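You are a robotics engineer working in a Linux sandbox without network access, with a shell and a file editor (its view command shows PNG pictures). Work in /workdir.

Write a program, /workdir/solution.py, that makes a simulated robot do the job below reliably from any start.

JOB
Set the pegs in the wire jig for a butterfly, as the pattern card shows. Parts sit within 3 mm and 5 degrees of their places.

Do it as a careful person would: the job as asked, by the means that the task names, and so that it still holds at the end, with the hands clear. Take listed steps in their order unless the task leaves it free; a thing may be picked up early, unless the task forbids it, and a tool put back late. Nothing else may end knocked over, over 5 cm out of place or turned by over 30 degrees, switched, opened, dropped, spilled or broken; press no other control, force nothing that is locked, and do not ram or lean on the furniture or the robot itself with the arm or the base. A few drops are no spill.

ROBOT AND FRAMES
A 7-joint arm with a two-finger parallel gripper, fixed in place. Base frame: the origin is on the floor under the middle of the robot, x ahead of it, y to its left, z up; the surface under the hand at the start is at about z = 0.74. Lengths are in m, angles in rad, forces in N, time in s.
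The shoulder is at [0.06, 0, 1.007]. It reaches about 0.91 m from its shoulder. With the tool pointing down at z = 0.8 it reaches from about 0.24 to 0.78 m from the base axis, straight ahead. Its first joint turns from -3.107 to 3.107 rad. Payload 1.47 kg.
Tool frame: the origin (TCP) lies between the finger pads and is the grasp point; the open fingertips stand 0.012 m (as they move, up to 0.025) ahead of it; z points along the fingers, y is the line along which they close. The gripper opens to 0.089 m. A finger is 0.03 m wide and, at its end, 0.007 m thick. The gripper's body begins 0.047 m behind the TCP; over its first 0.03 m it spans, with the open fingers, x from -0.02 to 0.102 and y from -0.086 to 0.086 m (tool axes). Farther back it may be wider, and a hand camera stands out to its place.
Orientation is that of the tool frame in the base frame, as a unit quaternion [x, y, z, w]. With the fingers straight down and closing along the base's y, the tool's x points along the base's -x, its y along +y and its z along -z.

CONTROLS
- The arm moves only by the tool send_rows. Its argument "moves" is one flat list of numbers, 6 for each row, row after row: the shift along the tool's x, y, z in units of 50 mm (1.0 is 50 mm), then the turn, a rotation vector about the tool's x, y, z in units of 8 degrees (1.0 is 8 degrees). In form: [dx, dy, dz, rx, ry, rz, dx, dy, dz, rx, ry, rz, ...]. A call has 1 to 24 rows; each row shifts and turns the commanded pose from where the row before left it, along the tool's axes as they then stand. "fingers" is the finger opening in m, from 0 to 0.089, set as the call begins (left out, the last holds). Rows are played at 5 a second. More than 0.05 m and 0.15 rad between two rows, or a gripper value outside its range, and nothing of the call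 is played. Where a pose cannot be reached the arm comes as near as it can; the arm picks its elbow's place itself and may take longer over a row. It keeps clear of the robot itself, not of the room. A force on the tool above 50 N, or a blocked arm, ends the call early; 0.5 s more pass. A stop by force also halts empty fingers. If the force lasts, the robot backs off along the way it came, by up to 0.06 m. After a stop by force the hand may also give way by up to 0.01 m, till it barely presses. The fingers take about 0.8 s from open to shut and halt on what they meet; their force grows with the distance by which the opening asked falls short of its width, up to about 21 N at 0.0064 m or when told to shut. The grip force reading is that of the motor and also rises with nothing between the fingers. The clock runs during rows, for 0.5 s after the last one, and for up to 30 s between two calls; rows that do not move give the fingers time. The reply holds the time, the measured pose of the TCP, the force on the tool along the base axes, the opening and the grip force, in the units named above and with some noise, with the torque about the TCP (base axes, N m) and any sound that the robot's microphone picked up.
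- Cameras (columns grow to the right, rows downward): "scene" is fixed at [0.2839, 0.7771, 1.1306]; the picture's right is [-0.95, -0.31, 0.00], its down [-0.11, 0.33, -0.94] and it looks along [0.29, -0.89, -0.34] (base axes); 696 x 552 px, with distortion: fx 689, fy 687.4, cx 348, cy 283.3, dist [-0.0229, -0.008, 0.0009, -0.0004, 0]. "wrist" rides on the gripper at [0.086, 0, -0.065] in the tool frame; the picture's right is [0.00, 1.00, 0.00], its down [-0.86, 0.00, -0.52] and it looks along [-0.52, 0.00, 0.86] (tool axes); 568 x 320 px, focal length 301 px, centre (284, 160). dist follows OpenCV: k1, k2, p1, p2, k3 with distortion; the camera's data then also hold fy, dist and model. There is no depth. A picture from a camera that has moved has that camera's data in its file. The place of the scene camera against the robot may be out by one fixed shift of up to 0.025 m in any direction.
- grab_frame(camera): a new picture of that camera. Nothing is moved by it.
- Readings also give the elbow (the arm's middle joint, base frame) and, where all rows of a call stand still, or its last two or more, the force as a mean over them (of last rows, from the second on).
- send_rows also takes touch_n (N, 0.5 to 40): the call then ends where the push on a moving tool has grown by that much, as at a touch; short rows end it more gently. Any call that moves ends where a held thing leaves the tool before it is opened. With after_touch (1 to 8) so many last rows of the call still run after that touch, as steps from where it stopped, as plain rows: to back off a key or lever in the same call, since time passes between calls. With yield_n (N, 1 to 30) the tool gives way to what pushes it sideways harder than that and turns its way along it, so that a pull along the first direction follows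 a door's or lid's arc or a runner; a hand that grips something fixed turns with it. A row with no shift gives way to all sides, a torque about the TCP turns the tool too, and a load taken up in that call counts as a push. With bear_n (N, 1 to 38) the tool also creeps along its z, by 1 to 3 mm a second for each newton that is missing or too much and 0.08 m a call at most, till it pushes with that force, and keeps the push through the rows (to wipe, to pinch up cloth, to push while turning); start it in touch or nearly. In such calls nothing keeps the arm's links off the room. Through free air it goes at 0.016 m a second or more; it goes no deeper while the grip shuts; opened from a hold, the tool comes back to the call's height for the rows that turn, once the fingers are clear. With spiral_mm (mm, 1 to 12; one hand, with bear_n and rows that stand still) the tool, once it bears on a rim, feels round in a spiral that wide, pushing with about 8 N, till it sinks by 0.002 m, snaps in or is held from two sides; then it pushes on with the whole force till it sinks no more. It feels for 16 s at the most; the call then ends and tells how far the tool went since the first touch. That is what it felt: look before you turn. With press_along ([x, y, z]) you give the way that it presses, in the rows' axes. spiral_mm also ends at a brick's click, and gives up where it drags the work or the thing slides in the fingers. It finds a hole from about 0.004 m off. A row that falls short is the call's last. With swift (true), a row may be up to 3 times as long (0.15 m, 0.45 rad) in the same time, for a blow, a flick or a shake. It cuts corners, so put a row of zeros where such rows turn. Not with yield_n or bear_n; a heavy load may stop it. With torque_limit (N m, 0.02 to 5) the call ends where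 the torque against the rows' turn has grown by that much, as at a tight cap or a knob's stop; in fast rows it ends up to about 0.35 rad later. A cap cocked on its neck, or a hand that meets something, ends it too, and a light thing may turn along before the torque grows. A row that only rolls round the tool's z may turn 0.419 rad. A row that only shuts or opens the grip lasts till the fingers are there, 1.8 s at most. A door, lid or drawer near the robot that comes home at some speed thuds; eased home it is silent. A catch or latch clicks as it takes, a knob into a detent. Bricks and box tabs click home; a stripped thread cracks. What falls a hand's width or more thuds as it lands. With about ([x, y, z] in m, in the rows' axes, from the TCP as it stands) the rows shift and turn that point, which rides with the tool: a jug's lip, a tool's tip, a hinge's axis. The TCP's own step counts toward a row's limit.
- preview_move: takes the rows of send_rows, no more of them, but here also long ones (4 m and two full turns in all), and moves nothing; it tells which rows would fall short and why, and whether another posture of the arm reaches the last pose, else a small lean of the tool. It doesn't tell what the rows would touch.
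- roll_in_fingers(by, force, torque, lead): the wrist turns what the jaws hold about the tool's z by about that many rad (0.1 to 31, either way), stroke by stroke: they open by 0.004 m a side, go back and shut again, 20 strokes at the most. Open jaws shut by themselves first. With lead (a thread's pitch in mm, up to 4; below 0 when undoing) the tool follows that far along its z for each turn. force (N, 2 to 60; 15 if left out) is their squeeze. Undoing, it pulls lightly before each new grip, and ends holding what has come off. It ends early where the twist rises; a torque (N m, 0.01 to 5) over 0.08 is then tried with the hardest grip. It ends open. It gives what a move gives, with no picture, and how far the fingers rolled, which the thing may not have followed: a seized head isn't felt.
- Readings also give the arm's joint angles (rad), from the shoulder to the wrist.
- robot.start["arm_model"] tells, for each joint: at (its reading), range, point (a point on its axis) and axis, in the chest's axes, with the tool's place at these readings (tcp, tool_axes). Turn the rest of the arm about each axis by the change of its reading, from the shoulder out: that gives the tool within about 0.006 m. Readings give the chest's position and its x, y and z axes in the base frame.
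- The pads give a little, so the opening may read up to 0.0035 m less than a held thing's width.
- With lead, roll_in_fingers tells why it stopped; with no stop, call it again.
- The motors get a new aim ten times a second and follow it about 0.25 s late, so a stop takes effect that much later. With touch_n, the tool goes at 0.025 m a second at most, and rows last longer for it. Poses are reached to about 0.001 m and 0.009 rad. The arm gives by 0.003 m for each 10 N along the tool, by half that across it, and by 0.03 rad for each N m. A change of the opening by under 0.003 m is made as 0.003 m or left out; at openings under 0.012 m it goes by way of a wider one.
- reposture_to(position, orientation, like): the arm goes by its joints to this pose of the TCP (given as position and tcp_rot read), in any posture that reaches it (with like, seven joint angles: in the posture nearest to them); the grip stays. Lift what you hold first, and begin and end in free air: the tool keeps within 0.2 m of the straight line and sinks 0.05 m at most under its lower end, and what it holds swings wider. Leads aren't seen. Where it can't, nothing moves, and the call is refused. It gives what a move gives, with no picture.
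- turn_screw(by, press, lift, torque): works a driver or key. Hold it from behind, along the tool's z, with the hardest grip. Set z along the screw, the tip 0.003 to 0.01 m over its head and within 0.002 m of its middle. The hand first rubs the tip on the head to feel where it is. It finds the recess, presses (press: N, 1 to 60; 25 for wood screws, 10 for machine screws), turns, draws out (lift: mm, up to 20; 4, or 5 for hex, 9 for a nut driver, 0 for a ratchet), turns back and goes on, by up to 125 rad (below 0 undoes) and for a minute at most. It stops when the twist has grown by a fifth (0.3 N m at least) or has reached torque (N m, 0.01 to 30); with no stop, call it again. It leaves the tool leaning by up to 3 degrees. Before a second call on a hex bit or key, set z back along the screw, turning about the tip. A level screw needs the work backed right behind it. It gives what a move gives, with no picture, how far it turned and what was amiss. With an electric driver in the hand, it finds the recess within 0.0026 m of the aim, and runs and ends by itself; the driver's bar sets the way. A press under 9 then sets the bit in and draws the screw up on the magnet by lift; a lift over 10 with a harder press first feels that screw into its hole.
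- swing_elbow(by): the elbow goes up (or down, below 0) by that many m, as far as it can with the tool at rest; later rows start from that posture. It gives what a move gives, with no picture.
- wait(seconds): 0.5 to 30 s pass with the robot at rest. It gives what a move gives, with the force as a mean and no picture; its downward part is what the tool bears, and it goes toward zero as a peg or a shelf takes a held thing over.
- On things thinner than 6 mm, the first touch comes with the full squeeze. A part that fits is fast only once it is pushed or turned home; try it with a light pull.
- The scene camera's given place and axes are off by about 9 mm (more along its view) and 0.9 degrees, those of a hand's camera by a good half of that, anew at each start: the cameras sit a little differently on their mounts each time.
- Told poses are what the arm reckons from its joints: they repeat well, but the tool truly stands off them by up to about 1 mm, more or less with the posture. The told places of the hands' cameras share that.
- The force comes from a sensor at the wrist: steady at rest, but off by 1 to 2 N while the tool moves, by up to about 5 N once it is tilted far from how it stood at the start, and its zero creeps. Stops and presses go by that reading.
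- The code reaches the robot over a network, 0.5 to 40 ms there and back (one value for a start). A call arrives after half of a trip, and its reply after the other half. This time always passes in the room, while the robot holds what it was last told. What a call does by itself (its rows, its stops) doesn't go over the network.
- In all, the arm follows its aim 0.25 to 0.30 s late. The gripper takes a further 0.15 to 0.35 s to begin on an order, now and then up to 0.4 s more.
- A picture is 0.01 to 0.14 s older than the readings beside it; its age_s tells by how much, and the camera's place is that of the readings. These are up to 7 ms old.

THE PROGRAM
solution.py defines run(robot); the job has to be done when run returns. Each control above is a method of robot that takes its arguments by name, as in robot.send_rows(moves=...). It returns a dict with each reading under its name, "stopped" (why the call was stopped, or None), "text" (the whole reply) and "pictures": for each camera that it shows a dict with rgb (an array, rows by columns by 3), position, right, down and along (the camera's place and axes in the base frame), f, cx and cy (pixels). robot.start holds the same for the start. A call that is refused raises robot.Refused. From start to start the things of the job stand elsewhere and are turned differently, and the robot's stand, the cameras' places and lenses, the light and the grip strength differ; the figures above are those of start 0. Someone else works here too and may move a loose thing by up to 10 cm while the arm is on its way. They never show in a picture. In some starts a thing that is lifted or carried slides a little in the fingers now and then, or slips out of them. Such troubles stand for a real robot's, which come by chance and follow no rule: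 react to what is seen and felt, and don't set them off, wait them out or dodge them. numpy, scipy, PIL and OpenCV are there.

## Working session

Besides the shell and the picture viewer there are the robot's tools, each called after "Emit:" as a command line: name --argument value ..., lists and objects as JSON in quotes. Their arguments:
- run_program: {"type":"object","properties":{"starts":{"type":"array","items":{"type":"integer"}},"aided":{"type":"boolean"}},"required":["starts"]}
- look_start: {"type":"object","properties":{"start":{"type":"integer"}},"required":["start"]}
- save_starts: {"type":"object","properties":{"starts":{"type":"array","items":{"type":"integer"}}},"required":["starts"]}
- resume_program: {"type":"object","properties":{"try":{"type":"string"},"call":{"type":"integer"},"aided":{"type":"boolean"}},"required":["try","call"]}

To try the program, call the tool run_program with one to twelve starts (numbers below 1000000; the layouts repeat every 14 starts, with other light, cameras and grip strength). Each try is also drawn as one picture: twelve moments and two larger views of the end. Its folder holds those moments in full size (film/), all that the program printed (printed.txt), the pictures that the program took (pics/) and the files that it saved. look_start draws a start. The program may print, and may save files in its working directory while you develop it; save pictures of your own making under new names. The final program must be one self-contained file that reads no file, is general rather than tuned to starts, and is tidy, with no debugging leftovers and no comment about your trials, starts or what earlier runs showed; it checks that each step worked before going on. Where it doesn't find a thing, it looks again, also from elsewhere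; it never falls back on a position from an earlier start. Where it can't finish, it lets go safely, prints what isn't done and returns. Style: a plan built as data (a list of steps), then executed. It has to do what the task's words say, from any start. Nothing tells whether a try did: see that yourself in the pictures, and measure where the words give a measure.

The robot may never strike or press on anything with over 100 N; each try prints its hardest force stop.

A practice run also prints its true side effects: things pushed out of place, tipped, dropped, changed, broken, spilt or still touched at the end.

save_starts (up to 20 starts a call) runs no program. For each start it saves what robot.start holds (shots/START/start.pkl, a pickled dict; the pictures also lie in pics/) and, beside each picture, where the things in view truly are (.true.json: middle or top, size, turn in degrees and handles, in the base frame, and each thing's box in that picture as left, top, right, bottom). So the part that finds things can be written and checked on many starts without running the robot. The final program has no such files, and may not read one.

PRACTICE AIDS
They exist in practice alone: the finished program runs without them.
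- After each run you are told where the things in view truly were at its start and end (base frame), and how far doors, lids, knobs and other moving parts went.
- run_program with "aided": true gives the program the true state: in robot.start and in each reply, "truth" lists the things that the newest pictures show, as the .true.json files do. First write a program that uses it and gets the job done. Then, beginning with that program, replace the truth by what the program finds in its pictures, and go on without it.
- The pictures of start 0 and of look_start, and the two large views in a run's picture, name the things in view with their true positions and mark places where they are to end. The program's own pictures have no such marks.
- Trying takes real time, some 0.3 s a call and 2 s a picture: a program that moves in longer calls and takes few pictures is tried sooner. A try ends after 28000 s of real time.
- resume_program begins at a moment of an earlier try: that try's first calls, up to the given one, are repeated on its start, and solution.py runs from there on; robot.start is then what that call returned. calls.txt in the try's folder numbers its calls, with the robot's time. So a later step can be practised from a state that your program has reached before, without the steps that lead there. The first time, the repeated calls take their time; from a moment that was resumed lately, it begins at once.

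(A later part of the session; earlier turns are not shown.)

```bash
cd /workdir && ls && wc -l src/*.py solution.py
```

```text
build.py
cal.pkl
ed.py
lg.sh
lib.py
log.txt
mg.py
mont.py
pics
r_load.py
runs
shots
solution.py
src
start0
t_cal.py
t_cal2.py
t_card.py
t_card0.py
t_col.py
t_crop.py
t_ev.py
t_hand.py
t_held.py
t_j.py
t_jig.py
t_k.py
t_kn.py
t_load.py
t_map.py
t_mc.py
t_peg.py
t_plan.py
t_show.py
t_slide.py
t_survey.py
t_tr.py
t_v.py
t_w.py
t_wall.py
t_way.py
t_y.py
t_y2.py
t_y3.py
tables.pkl
v
x1.py
x_common.py
x_dev.py
x_small.py
   241 src/a_base.py
   252 src/b_view.py
   161 src/c_things.py
   272 src/d_find.py
    54 src/dev_collect.py
    35 src/dev_kin.py
    81 src/e_arm.py
   250 src/f_plan.py
   402 src/g_job.py
  1743 solution.py
  3491 total
```

```bash
cd /workdir && cat src/a_base.py src/b_view.py src/c_things.py
```

```text
"""Set the pegs in the wire jig as the pattern card shows.

All lengths are in metres and all angles in radians, in the robot's base frame unless said otherwise.
"""
import copy
import time
from collections import Counter
from contextlib import suppress
from dataclasses import dataclass, field, replace

import cv2
import numpy as np
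from scipy import ndimage
from scipy.linalg import block_diag
from scipy.optimize import least_squares
from scipy.spatial import cKDTree
from scipy.spatial.transform import Rotation

MM = 0.001
DEG = np.pi / 180
UP = np.array([0.0, 0.0, 1.0])
TOOL_DOWN = np.diag([-1.0, 1.0, -1.0])

TABLE_Z = 0.74
HEAD_RADIUS = {"yellow": 18 * MM, "blue": 12.5 * MM, "red": 8 * MM, "black": 5.5 * MM}
HEAD_LENGTH = 20 * MM
CHAMFER = 1 * MM
PIN_LENGTH = 10 * MM
PIN_RADIUS = 3 * MM

COLUMNS = "ABCDEFGHJ"
ROWS = 7
PITCH = 22 * MM
HOLE_RADIUS = 3.75 * MM
JIG_SIZE = np.array([230, 186, 16]) * MM
GRID = np.array([(i - 4, j - 3) for j in range(ROWS) for i in range(len(COLUMNS))], float)
HOLE_NAMES = [f"{column}{j + 1}" for j in range(ROWS) for column in COLUMNS]

BLOCK_SIZE = np.array([200, 110, 18]) * MM
BLOCK_HOLES = np.array([(-75, -30), (-25, -30), (25, -30), (75, -30), (-60, 28), (0, 28), (60, 28)]) * MM

FULL_OPENING = 0.089
WORK_WIDTH = 0.52


class Trouble(Exception):
    """A step did not work out."""


# ---------------------------------------------------------------- geometry

def unit(v):
    return v / np.maximum(np.linalg.norm(v, axis=-1, keepdims=True), 1e-12)


def turn(vector):
    return Rotation.from_rotvec(vector).as_matrix()


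def turn_vector(matrix):
    return Rotation.from_matrix(matrix).as_rotvec()


def heading(angle):
    return np.array([np.cos(angle), np.sin(angle), 0.0])


def wrap(angle):
    return (angle + np.pi) % (2 * np.pi) - np.pi


def angle_between(a, b):
    return np.arccos(np.clip(np.dot(a, b), -1, 1))


def across(axis):
    """Two unit vectors at right angles to an axis and to each other; the first is level."""
    side = np.cross(UP, axis)
    side = unit(side) if np.linalg.norm(side) > 1e-6 else np.array([0.0, 1.0, 0.0])
    return side, np.cross(axis, side)


@dataclass
class Pose:
    p: np.ndarray
    R: np.ndarray

    def __matmul__(self, other):
        return Pose(self.p + self.R @ other.p, self.R @ other.R)

    def inverse(self):
        return Pose(-self.R.T @ self.p, self.R.T)

    def outward(self, points):
        """Points of this frame in the frame around it."""
        return points @ self.R.T + self.p

    def inward(self, points):
        """Points of the frame around it in this frame."""
        return (points - self.p) @ self.R

    def shifted(self, by):
        return Pose(self.p + by, self.R)

    @property
    def yaw(self):
        return np.arctan2(self.R[1, 0], self.R[0, 0])


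def level_pose(x, y, z, yaw):
    return Pose(np.array([x, y, z], float), turn(UP * yaw))


def nudge(six):
    """The pose given by a shift and a rotation vector."""
    return Pose(np.asarray(six[:3], float), turn(six[3:6]))


HALF_TURN = level_pose(0, 0, 0, np.pi)


def tool_axes(yaw, lean=0.0):
    """Fingers down with the camera looking along yaw; a positive lean points them forward."""
    return turn(UP * yaw) @ turn([0, -lean, 0]) @ TOOL_DOWN


def box_corners(low, high):
    return np.array([(x, y, z) for x in (low[0], high[0]) for y in (low[1], high[1]) for z in (low[2], high[2])])


def box_distance(points, low, high):
    """Signed distance from a box that is square to the points' axes."""
    over = np.maximum(np.asarray(low) - points, points - np.asarray(high))
    return np.linalg.norm(np.maximum(over, 0), axis=-1) + np.minimum(over.max(axis=-1), 0)


# ---------------------------------------------------------------- the hand and the arm

def fingertip(opening):
    """How far the fingertips stand ahead of the TCP; they swing on a linkage."""
    return np.sqrt(0.055 ** 2 - (opening / 2 - 0.009) ** 2) - 0.0295


def finger_boxes(opening):
    """Blade, root and linkage of both fingers as (low, high) corners in the tool frame."""
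    tip, boxes = fingertip(opening), []
    for half_width, thickness, back, front in ((15, 7, 42, 0), (15, 16, 45, 7.5), (15, 27, 55, 42), (13, 43, 95, 52)):
        for side in (1, -1):
            y = sorted((side * opening / 2, side * (opening / 2 + thickness * MM)))
            boxes.append(((-half_width * MM, y[0], tip - back * MM), (half_width * MM, y[1], tip - front * MM)))
    return boxes


BODY_BOXES = [
    ((-0.022, -0.052, -0.080), (0.022, 0.052, -0.047)),
    ((-0.038, -0.052, -0.150), (0.038, 0.052, -0.080)),
    ((-0.053, -0.020, -0.115), (-0.020, 0.020, -0.072)),
    ((0.070, -0.016, -0.095), (0.106, 0.016, -0.054)),
    ((-0.042, -0.042, -0.290), (0.042, 0.042, -0.150)),
]


def hand_corners(opening):
    """The points of the hand that would meet a flat face first; the fingertips' corners are rounded."""
    corners = np.vstack([box_corners(*box) for box in finger_boxes(opening) + BODY_BOXES])
    front = corners[:, 2] == corners[:, 2].max()
    return np.vstack([corners[~front], corners[front] - 2 * MM * UP, corners[front] * [13 / 15, 1, 1]])


class Kinematics:
    """Forward and inverse kinematics for many poses at once, with the elbow kept up."""

    def __init__(self, start):
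        model, chest = start["arm_model"], np.array(start["chest position"])
        self.at = np.array(model["at"])
        self.limits = np.array(model["range"])
        self.points = np.array(model["point"]) + chest
        self.axes = unit(np.array(model["axis"]))
        self.tool = Pose(np.array(model["tcp"]) + chest, turn(turn_vector(np.array(model["tool_axes"]).T)))

    def forward(self, q):
        """TCP positions, tool axes, and each joint's point and axis, for rows of joint angles."""
        R, p, points, axes = np.tile(np.eye(3), (len(q), 1, 1)), np.zeros((len(q), 3)), [], []
        for i in range(7):
            points.append(R @ self.points[i] + p)
            axes.append(R @ self.axes[i])
            R = R @ turn(np.outer(q[:, i] - self.at[i], self.axes[i]))
            p = points[-1] - R @ self.points[i]
        return R @ self.tool.p + p, R @ self.tool.R, np.stack(points, 1), np.stack(axes, 1)

    def solve(self, poses, near=None):
        """Joint angles for each pose, near the given ones or else in an easy posture, and whether they reach it."""
        p, R = np.array([pose.p for pose in poses]), np.array([pose.R for pose in poses])
        if near is not None:
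            return self.descend(p, R, np.tile(near, (len(p), 1)))
        (bent, bent_ok), (raised, raised_ok) = (self.descend(p, R, self.guess(p, R, wrist)) for wrist in (0.9, -0.6))
        bent_ok, raised_ok = bent_ok & self.easy(bent), raised_ok & self.easy(raised)
        better = raised_ok & (~bent_ok | (np.abs(raised[:, 4]) < np.abs(bent[:, 4]) - 0.1))
        return np.where(better[:, None], raised, bent), bent_ok | raised_ok

    def guess(self, p, R, wrist):
        """Postures that face the poses, with the wrist bent by that much."""
        offset = p - self.points[0]
        q = np.tile([0.0, 0.35, 0.0, 1.9, 0.0, wrist, 0.0], (len(p), 1))
        q[:, 0] = np.arctan2(offset[:, 1], offset[:, 0])
        miss = Rotation.from_matrix(self.forward(q)[1].transpose(0, 2, 1) @ R).as_quat()
        q[:, 6] = 2 * np.arctan2(miss[:, 2], miss[:, 3])
        return q

    def poses(self, q):
        return [Pose(p, R) for p, R in zip(*self.forward(q)[:2])]

    def path(self, start, end, count):
        """The tool's poses while the joints go straight from one posture to another, without the ends."""
        return self.poses(np.linspace(start, end, count + 2)[1:-1])

    def descend(self, p, R, q):
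        """Damped least squares from the postures q."""
        for step in range(40):
            q[:, 6] = wrap(q[:, 6])
            now_p, now_R, points, axes = self.forward(q)
            error = np.hstack([p - now_p, 0.3 * turn_vector(R @ now_R.transpose(0, 2, 1))])
            J = np.concatenate([np.cross(axes, now_p[:, None] - points), 0.3 * axes], 2)
            inverse = J @ np.linalg.inv(J.transpose(0, 2, 1) @ J + (1e-3 if step < 10 else 2e-5) * np.eye(6))
            wish = np.zeros_like(q)
            if step < 32:
                wish[:, 2] = -0.5 * q[:, 2]
                if step >= 12:
                    wish[:, 6] = -4 * np.sign(q[:, 6]) * np.maximum(np.abs(q[:, 6]) - 2.7, 0)
            error_left = error - np.einsum("nj,njk->nk", wish, J)
            change = wish + np.einsum("njk,nk->nj", inverse, error_left)
            q += change * np.minimum(1, 0.35 / np.abs(change).max(axis=1, keepdims=True))
        return q, self.within_limits(q) & (np.linalg.norm(error, axis=1) < 5e-4)

    def within_limits(self, q):
        return ((q > self.limits[:, 0] + 0.15) & (q < self.limits[:, 1] - 0.15)).all(axis=1)

    @staticmethod
    def easy(q):
        """Whether postures keep the elbow up and bent, and the wrist well away from its limits."""
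        return (np.abs(q[:, 2]) < 0.8) & (q[:, 3] > 0.68) & (np.abs(q[:, 4]) < 2.2) & (np.abs(q[:, 6]) < 2.88)
# ---------------------------------------------------------------- pictures

def told_camera(picture):
    axes = np.array([picture["right"], picture["down"], picture["along"]]).T
    return Pose(np.array(picture["position"], float), turn(turn_vector(axes)))


@dataclass
class Calibration:
    """The camera's told place on the tool, its true place against the told one, and its colour cast."""
    mount: Pose
    correction: Pose = field(default_factory=lambda: nudge(np.zeros(6)))
    cast: np.ndarray = field(default_factory=lambda: np.zeros(3))


class View:
    """One picture of the wrist camera, with the pose that it was taken from."""

    def __init__(self, picture, opening, calibration):
        self.rgb = picture["rgb"].astype(np.float32)
        self.focal = picture["f"]
        self.centre = np.array([picture["cx"], picture["cy"]]) - 0.5
        self.told = told_camera(picture)
        self.tool = self.told @ calibration.mount.inverse()
        self.opening = opening
        self.calibrate(calibration)

    def calibrate(self, calibration):
        self.camera = self.told @ calibration.correction
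        self.fingers = self.cover([self.tool.outward(box_corners(*box)) for box in finger_boxes(self.opening)])
        self.free = 1 - cv2.dilate(self.fingers, np.ones((11, 11), np.uint8))
        self.shade = np.log(self.rgb.mean(axis=2) + 12)
        red, green, blue = cv2.split(np.log(cv2.GaussianBlur(self.rgb, (0, 0), 0.6) + 12) - np.float32(calibration.cast))
        self.warmth = red - blue
        hues = {"red": red - 2 * green + blue - 0.3, "yellow": 2.1 * green - 1.1 * red - blue - 0.27, "blue": blue - red - 0.2}
        self.hues = {colour: np.clip(hue / 0.3 + 0.5, 0, 1) for colour, hue in hues.items()}
        self.glare = np.clip((cv2.GaussianBlur(self.rgb[..., 1], (0, 0), 0.6) - 222) / 26, 0, 1)
        darkness, tint = -(red + green + blue) / 3, np.max([self.warmth, -2 * self.warmth, 0.4 * self.glare], axis=0)
        self.looks = {"red": self.hues["red"] - 0.4 * self.glare, "yellow": np.clip(hues["yellow"] / 0.3 + 0.5, 0, 1.8),
                      "blue": 0.5 * darkness - 1.5 * np.clip(self.warmth, -0.3, 0.6), "black": darkness - 2 * np.minimum(tint, 0.6)}
        self.plain = np.float32(np.max(list(hues.values()), axis=0) < 0.25 * self.glare)

    def seen_from(self, frame):
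        """The same picture with the camera's place given in another frame."""
        other = copy.copy(self)
        other.camera = frame.inverse() @ self.camera
        return other

    def project(self, points):
        local = self.camera.inward(points)
        return local[..., :2] / np.maximum(local[..., 2:], 1e-3) * self.focal + self.centre

    def rays(self, pixels):
        flat = (np.asarray(pixels, float) - self.centre) / self.focal
        return unit(np.concatenate([flat, np.ones_like(flat[..., :1])], axis=-1)) @ self.camera.R.T

    def at_height(self, pixels, z):
        rays = self.rays(pixels)
        return self.camera.p + rays * (z - self.camera.p[2]) / np.minimum(rays[..., 2:], -1e-3)

    def scale(self, point):
        """Pixels per metre at a point."""
        return self.focal / np.maximum(self.camera.inward(point)[..., 2], 1e-3)

    def cover(self, solids):
        """A mask of the convex solids given by their corners."""
        mask = np.zeros(self.rgb.shape[:2], np.uint8)
        for corners in solids:
            corners = corners[self.camera.inward(corners)[:, 2] > 0.01]
            if len(corners) > 2:
                cv2.fillConvexPoly(mask, cv2.convexHull(np.rint(self.project(corners) * 8).astype(np.int32)), 1, shift=3)
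        return mask.astype(np.float32)

    def shows(self, points):
        """Whether points are in the picture and not behind the fingers."""
        return sample(self.free, self.project(points)) > 0.99


def sample(image, pixels):
    """The image at fractional pixels; zero outside it."""
    flat = np.asarray(pixels, np.float32).reshape(-1, 2)
    padded = np.resize(flat, (len(flat) // 512 + 1, 512, 2)) if len(flat) else np.zeros((1, 512, 2), np.float32)
    values = cv2.remap(image, padded, None, cv2.INTER_LINEAR).reshape(-1, *image.shape[2:])
    return values[:len(flat)].reshape(pixels.shape[:-1] + image.shape[2:])


def level_grid(view, z, step):
    """Points of the level plane at z around the middle of the picture, and their pixels."""
    middle = view.at_height(view.centre, z)
    span = np.arange(-0.36, 0.36, step)
    plane = np.stack(np.broadcast_arrays(middle[0] + span[:, None], middle[1] + span, z), axis=-1)
    return plane, view.project(plane)


def disc(diameter):
    return cv2.getStructuringElement(cv2.MORPH_ELLIPSE, (diameter, diameter))


def dark_spots(view, z, radius, contrast):
    """Small dark spots of about that radius on the level plane at z."""
    plane, pixels = level_grid(view, z, radius / 3)
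    shade = sample(view.shade, pixels)
    usable = ndimage.minimum_filter(sample(view.free, pixels), 9) > 0.99
    hollow = cv2.morphologyEx(cv2.GaussianBlur(shade, (0, 0), 0.8), cv2.MORPH_BLACKHAT, disc(11))
    hollow = cv2.GaussianBlur(hollow, (0, 0), 1.8)
    ring = np.zeros((15, 15), np.uint8)
    cv2.circle(ring, (7, 7), 7, 1)
    peaks = (hollow == ndimage.maximum_filter(hollow, 9)) & (hollow > contrast) & usable
    peaks &= (cv2.dilate(hollow, ring) < 0.7 * hollow) & (view.scale(plane) * radius > 1.2)
    return plane[peaks]


def match_pattern(view, spots, pattern, z, span, stretch):
    """Level poses at which a pattern of holes fits the spots, as (score, pose), the best first.

    A hole that has its spot counts for a pose, and one in plain view that has none counts against it.
    Pairs of spots that lie span apart give the guesses; stretch is the share by which the height may be off.
    """
    tolerance = 3 * MM
    steps = pattern[:, None] - pattern
    firsts, seconds = np.nonzero(np.abs(np.linalg.norm(steps, axis=2) - span) < MM)
    pairs = spots[:, None, :2] - spots[:, :2]
    heads, tails = np.nonzero(np.triu(np.abs(np.linalg.norm(pairs, axis=2) - span) < 1.5 * MM + stretch * span))
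    if not len(heads):
        return []
    some = np.linspace(0, len(heads) - 1, min(len(heads), 5000 // len(firsts))).astype(int)
    holes, marks = pattern @ [1, 1j], spots[:, :2] @ [1, 1j]
    spin = (marks[heads[some]] - marks[tails[some]])[:, None] / (holes[firsts] - holes[seconds])
    shift = (marks[heads[some], None] - spin * holes[firsts]).ravel()
    spin = spin.ravel()
    tree = cKDTree(spots[:, :2])
    for reach in (2 * tolerance, 2 * tolerance, tolerance, tolerance):
        placed = shift[:, None] + spin[:, None] * holes
        points = np.stack([placed.real, placed.imag, np.full(placed.shape, z)], axis=-1)
        gap, nearest = tree.query(points[..., :2], distance_upper_bound=reach)
        hit = np.isfinite(gap)
        share = hit / np.maximum(hit.sum(axis=1, keepdims=True), 1)
        found = marks[np.where(hit, nearest, 0)]
        hole_mean, found_mean = share @ holes, (share * found).sum(axis=1)
        arms = holes - hole_mean[:, None]
        spin = (share * found * np.conj(arms)).sum(axis=1) / ((share * np.abs(arms) ** 2).sum(axis=1) + 1e-12) + 1e-12
        spin *= np.clip(np.abs(spin), 1 - stretch, 1 + stretch) / np.abs(spin)
        shift = found_mean - spin * hole_mean
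    score = np.where(hit, 1 - 0.5 * (np.minimum(gap, reach) / reach) ** 2, -0.5 * view.shows(points)).sum(axis=1)
    centres = view.camera.p + (np.c_[shift.real, shift.imag, np.full(len(shift), z)] - view.camera.p) / np.abs(spin)[:, None]
    return [(score[i], level_pose(*centres[i], np.angle(spin[i]))) for i in np.argsort(-score)[:200]]


def hole_pixels(view, holes, radius, reach):
    """Where the rims of level holes really lie in the picture, and how clear each of them is."""
    step = reach / 12
    spokes = np.array([heading(a) for a in np.arange(20) * 18 * DEG])
    radii = radius + np.arange(-19, 20) * step
    profile = sample(view.shade, view.project(holes[:, None, None] + spokes[:, None] * radii[:, None]))
    slope = ndimage.gaussian_filter1d(profile, 0.25 * MM / step, axis=2, order=1) * MM / step
    edge = np.sqrt(np.maximum(slope, -0.5 * slope) + 0.01) * (radii > 0)
    shifts = np.array([(x, y, 0) for x in range(-12, 13) for y in range(-12, 13)], float)
    along = shifts @ spokes.T
    index = np.rint(along + 19).astype(int)
    score = edge[:, np.arange(20), index].mean(axis=2)
    weight = np.maximum(score - 0.9 * score.max(axis=1, keepdims=True), 0) + 1e-12
    centres = holes + weight @ shifts * step / weight.sum(axis=1, keepdims=True)
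    clarity = score.max(axis=1) * view.shows(holes[:, None] + spokes * 1.5 * radius).all(axis=1)
    return view.project(centres), clarity


def fit_holes(view, pose, pattern, radius, usable=True, free_tilt=False):
    """The pose of a plate that fits the rims of its holes, and how many of them agree with it."""
    flat = np.c_[pattern, np.zeros(len(pattern))]
    stiffness = np.array([1, 1, 30, 30, 30, 1] if free_tilt else [1, 1, 3e3, 2e3, 2e3, 1], float)
    agree = np.zeros(len(pattern), bool)
    for reach in (3 * MM, 1.2 * MM):
        pixels, clarity = hole_pixels(view, pose.outward(flat), radius, reach)
        good = (clarity > 0.25) & usable
        if good.sum() < 3:
            return pose, 0
        def misses(six, base=pose):
            return view.project((base @ nudge(six)).outward(flat[good])) - pixels[good]
        six = least_squares(lambda six: np.r_[misses(six).ravel(), six * stiffness], np.zeros(6),
                            loss="soft_l1", f_scale=0.3, x_scale=[MM] * 3 + [0.01] * 3).x
        agree = np.linalg.norm(misses(six), axis=1) < 0.9
        pose = pose @ nudge(six)
    return pose, int(agree.sum())


def ink(view, pose, y):
    """How much print there is along a line in the jig's long margin; None if that is out of view."""
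    strip = np.stack(np.broadcast_arrays(np.arange(-95, 96)[:, None] * MM, y + np.arange(-5, 6) * MM, 0), axis=-1)
    points = pose.outward(strip)
    shown = view.shows(points).all(axis=1)
    if shown.sum() < 90:
        return None
    shade = sample(view.shade, view.project(points))
    return np.abs(shade - ndimage.median_filter(shade, (25, 1)))[shown].mean()


def off_plate(view, pose):
    """How many points just inside the jig's outline, at this pose, have another hue than its middle."""
    middles = pose.outward(np.c_[(GRID + 0.5) * PITCH, np.zeros(len(GRID))])
    x, y = JIG_SIZE[:2] / 2 - 5 * MM
    rim = pose.outward(np.array([point for t in np.linspace(-1, 1, 12)
                                 for point in ((t * x, y, 0), (t * x, -y, 0), (x, t * y, 0), (-x, t * y, 0))]))
    inside, border = (sample(view.warmth, view.project(points[view.shows(points)])) for points in (middles, rim))
    return np.sum(np.abs(border - np.median(inside)) > 0.2) if len(inside) else len(rim)


def find_jig(view, z, stretch, before=None):
    """The pose of the jig's top, with x along the letters and y along the numbers, or None.

    The letters stand beside row 1 only, which tells the way round; if they can't be seen, the pose before does.
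    """
    matches = match_pattern(view, dark_spots(view, z, HOLE_RADIUS, 0.07), GRID * PITCH, z, PITCH, stretch)
    distinct = []
    for score, pose in matches:
        if score > max(12, matches[0][0] - 12) and not any(same_plate(pose, other) for _, other in distinct):
            distinct.append((score - 0.7 * off_plate(view, pose), pose))
    if not distinct:
        return None
    best = max(score for score, _ in distinct)
    likely = [pose for score, pose in distinct if score > best - 3]
    if before is not None:
        known = [pose for pose in likely if same_plate(pose, before, 11 * MM + stretch * 0.02)]
        if known:
            return known[0] if np.cos(known[0].yaw - before.yaw) > 0 else known[0] @ HALF_TURN
    near, far = (ink(view, likely[0], side * (JIG_SIZE[1] / 2 - 8 * MM)) for side in (-1, 1))
    if len(likely) > 1 or near is None or far is None or max(near, far) < 1.5 * min(near, far):
        return None
    return likely[0] if near > far else likely[0] @ HALF_TURN


def same_plate(a, b, within=8 * MM):
    return np.linalg.norm((a.p - b.p)[:2]) < within and abs(np.sin(a.yaw - b.yaw)) < 0.1


def solve_hand_eye(sightings, jig):
    """The camera's true pose against its told one, and the jig's pose, from (view, jig as seen) pairs."""
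    def misses(x):
        correction, plate = nudge(x), level_pose(*x[6:])
        out = [x[:3] / (0.01), x[3:6] / (1 * DEG)]
        for view, seen in sightings:
            now = view.told @ correction @ view.camera.inverse() @ seen
            out += [(now.p - plate.p) / (0.4 * MM), turn_vector(now.R @ plate.R.T) / (0.12 * DEG)]
        return np.concatenate(out)
    fit = least_squares(misses, np.r_[np.zeros(6), jig.p, jig.yaw], loss="soft_l1", f_scale=2, x_scale=MM)
    return nudge(fit.x), level_pose(*fit.x[6:]), np.sqrt(np.mean(fit.fun[6:] ** 2))


def colour_cast(views, jig):
    """The camera's colour cast, from the grey of the jig."""
    between = jig.outward(np.c_[(GRID + 0.5) * PITCH, np.zeros(len(GRID))])
    colours = np.log(np.vstack([sample(view.rgb, view.project(between[view.shows(between)])) for view in views]) + 12)
    return np.median(colours - colours.mean(axis=1, keepdims=True), axis=0)
# ---------------------------------------------------------------- the things on the table

@dataclass(eq=False)
class Box:
    """A solid box, given by the pose of its top and its corners in that frame."""
    pose: Pose
    low: np.ndarray
    high: np.ndarray
    holes: np.ndarray = None

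    def distance(self, points):
        return box_distance(self.pose.inward(points), self.low, self.high)

    def corners(self):
        return self.pose.outward(box_corners(self.low, self.high))

    def outline(self):
        """Points along the edges of the top."""
        x, y = (np.linspace(low, high, int((high - low) / (5 * MM))) for low, high in zip(self.low[:2], self.high[:2]))
        flat = [(a, b) for a in x for b in y[[0, -1]]] + [(a, b) for a in x[[0, -1]] for b in y]
        return self.pose.outward(np.c_[flat, np.zeros(len(flat))])

    def hole_points(self):
        return self.pose.outward(np.c_[self.holes, np.zeros(len(self.holes))])

    def hides(self, eye, points):
        """Whether the box stands between the eye and the points."""
        origin = self.pose.inward(eye)
        rays = self.pose.inward(points) - origin + 1e-12
        a, b = (self.low - origin) / rays, (self.high - MM * UP - origin) / rays
        return np.minimum(a, b).max(axis=-1) < np.minimum(np.maximum(a, b).min(axis=-1), 0.995)


def plate(pose, size, holes):
    return Box(pose, size * [-0.5, -0.5, -1], size * [0.5, 0.5, 0], holes)


def jig_at(pose):
    return plate(pose, JIG_SIZE, GRID * PITCH)


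def block_at(pose):
    return plate(pose, BLOCK_SIZE, BLOCK_HOLES)


@dataclass(eq=False)
class Peg:
    """A peg, given by the middle of its head and the direction from there to its pin."""
    colour: str
    middle: np.ndarray
    axis: np.ndarray

    @property
    def radius(self):
        return HEAD_RADIUS[self.colour]

    @property
    def tip(self):
        return self.middle + self.axis * (HEAD_LENGTH / 2 + PIN_LENGTH)

    @property
    def tilt(self):
        return angle_between(self.axis, -UP)

    def carried(self, pose):
        return Peg(self.colour, pose.outward(self.middle), pose.R @ self.axis)

    def ring(self, along, radius, count):
        side, other = across(self.axis)
        angles = np.arange(count)[:, None] * 2 * np.pi / count
        return self.middle + along * self.axis + radius * (np.cos(angles) * side + np.sin(angles) * other)

    def head_points(self, count=8):
        return np.vstack([self.ring(end * HEAD_LENGTH / 2, self.radius, count) for end in (-1, 0, 1)])

    def surface(self):
        return np.vstack([self.head_points(16), self.ring(HEAD_LENGTH / 2 + PIN_LENGTH, PIN_RADIUS, 4)])

    def distance(self, points):
        """Signed distance from the head."""
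        along = (points - self.middle) @ self.axis
        out = np.linalg.norm(points - self.middle - along[..., None] * self.axis, axis=-1)
        return box_distance(np.stack([along, out], axis=-1), [-HEAD_LENGTH / 2, -1], [HEAD_LENGTH / 2, self.radius])

    def gap(self, other):
        """How far this peg stays from another one's head; below zero if they overlap."""
        return other.distance(np.vstack([self.surface(), self.middle])).min()

    def overlaps(self, other):
        return other.distance(np.vstack([self.head_points(), self.middle])).min() < -2 * MM

    def outline(self, view, count):
        """Points along the head's outline as a camera sees it, and their outward normals in the picture."""
        rims = np.vstack([self.ring(end * (HEAD_LENGTH / 2 - back), self.radius - CHAMFER + back, 32)
                          for end in (-1, 1) for back in (0, CHAMFER)])
        pixels = view.project(rims)
        hull = cv2.convexHull(pixels.astype(np.float32), returnPoints=False)[:, 0]
        sides = pixels[np.roll(hull, -1)] - pixels[hull]
        ends = np.r_[0, np.cumsum(np.linalg.norm(sides, axis=1))]
        place = np.interp((np.arange(count) + 0.5) / count * ends[-1], ends, np.arange(len(ends)))
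        side, share = place.astype(int) % len(hull), place[:, None] % 1
        points = rims[hull[side]] * (1 - share) + rims[np.roll(hull, -1)[side]] * share
        return points, unit(sides[side, ::-1] * [1, -1])


@dataclass
class Table:
    """What is known of the things on the table, and the poses at which something has gone wrong."""
    middle: np.ndarray
    z: float = TABLE_Z
    jig: Box = None
    card: Box = None
    blocks: list = field(default_factory=list)
    loose: list = field(default_factory=list)
    seated: dict = field(default_factory=dict)
    failed: list = field(default_factory=list)

    @property
    def plates(self):
        return ([self.jig] if self.jig else []) + self.blocks

    @property
    def boxes(self):
        return self.plates + ([self.card] if self.card else [])

    def hole(self, name):
        return self.jig.hole_points()[HOLE_NAMES.index(name)]

    def seat(self, name, colour):
        """A peg as it stands in that hole of the jig."""
        return Peg(colour, self.hole(name) + UP * HEAD_LENGTH / 2, -UP)

    @property
    def pegs(self):
        return self.loose + [self.seat(name, colour) for name, colour in self.seated.items()]

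    def failures(self, point):
        return sum(np.linalg.norm((pose.p - point)[:2]) < 0.025 for pose in self.failed)

    def forget(self, peg):
        """Strike out a peg that has been picked up."""
        self.loose = [other for other in self.loose if other is not peg]
        self.seated = {hole: colour for hole, colour in self.seated.items() if self.seat(hole, colour).distance(peg.middle) > 0}

    def without(self, pegs):
        """The table as it would be with those pegs taken away."""
        left = [peg for peg in self.pegs if not any(np.array_equal(peg.middle, other.middle) for other in pegs)]
        return replace(self, loose=left, seated={})

    def height(self, points):
        """The height of whatever flat top lies under the points."""
        z = np.full(points.shape[:-1], self.z)
        for box in self.plates:
            z[(np.abs(box.pose.inward(points)[..., :2]) < box.high[:2]).all(axis=-1)] = box.pose.p[2]
        return z

    def in_sight(self, view, points):
        shown = view.shows(points)
        for box in self.boxes:
            shown &= ~box.hides(view.camera.p, points)
        return shown
```

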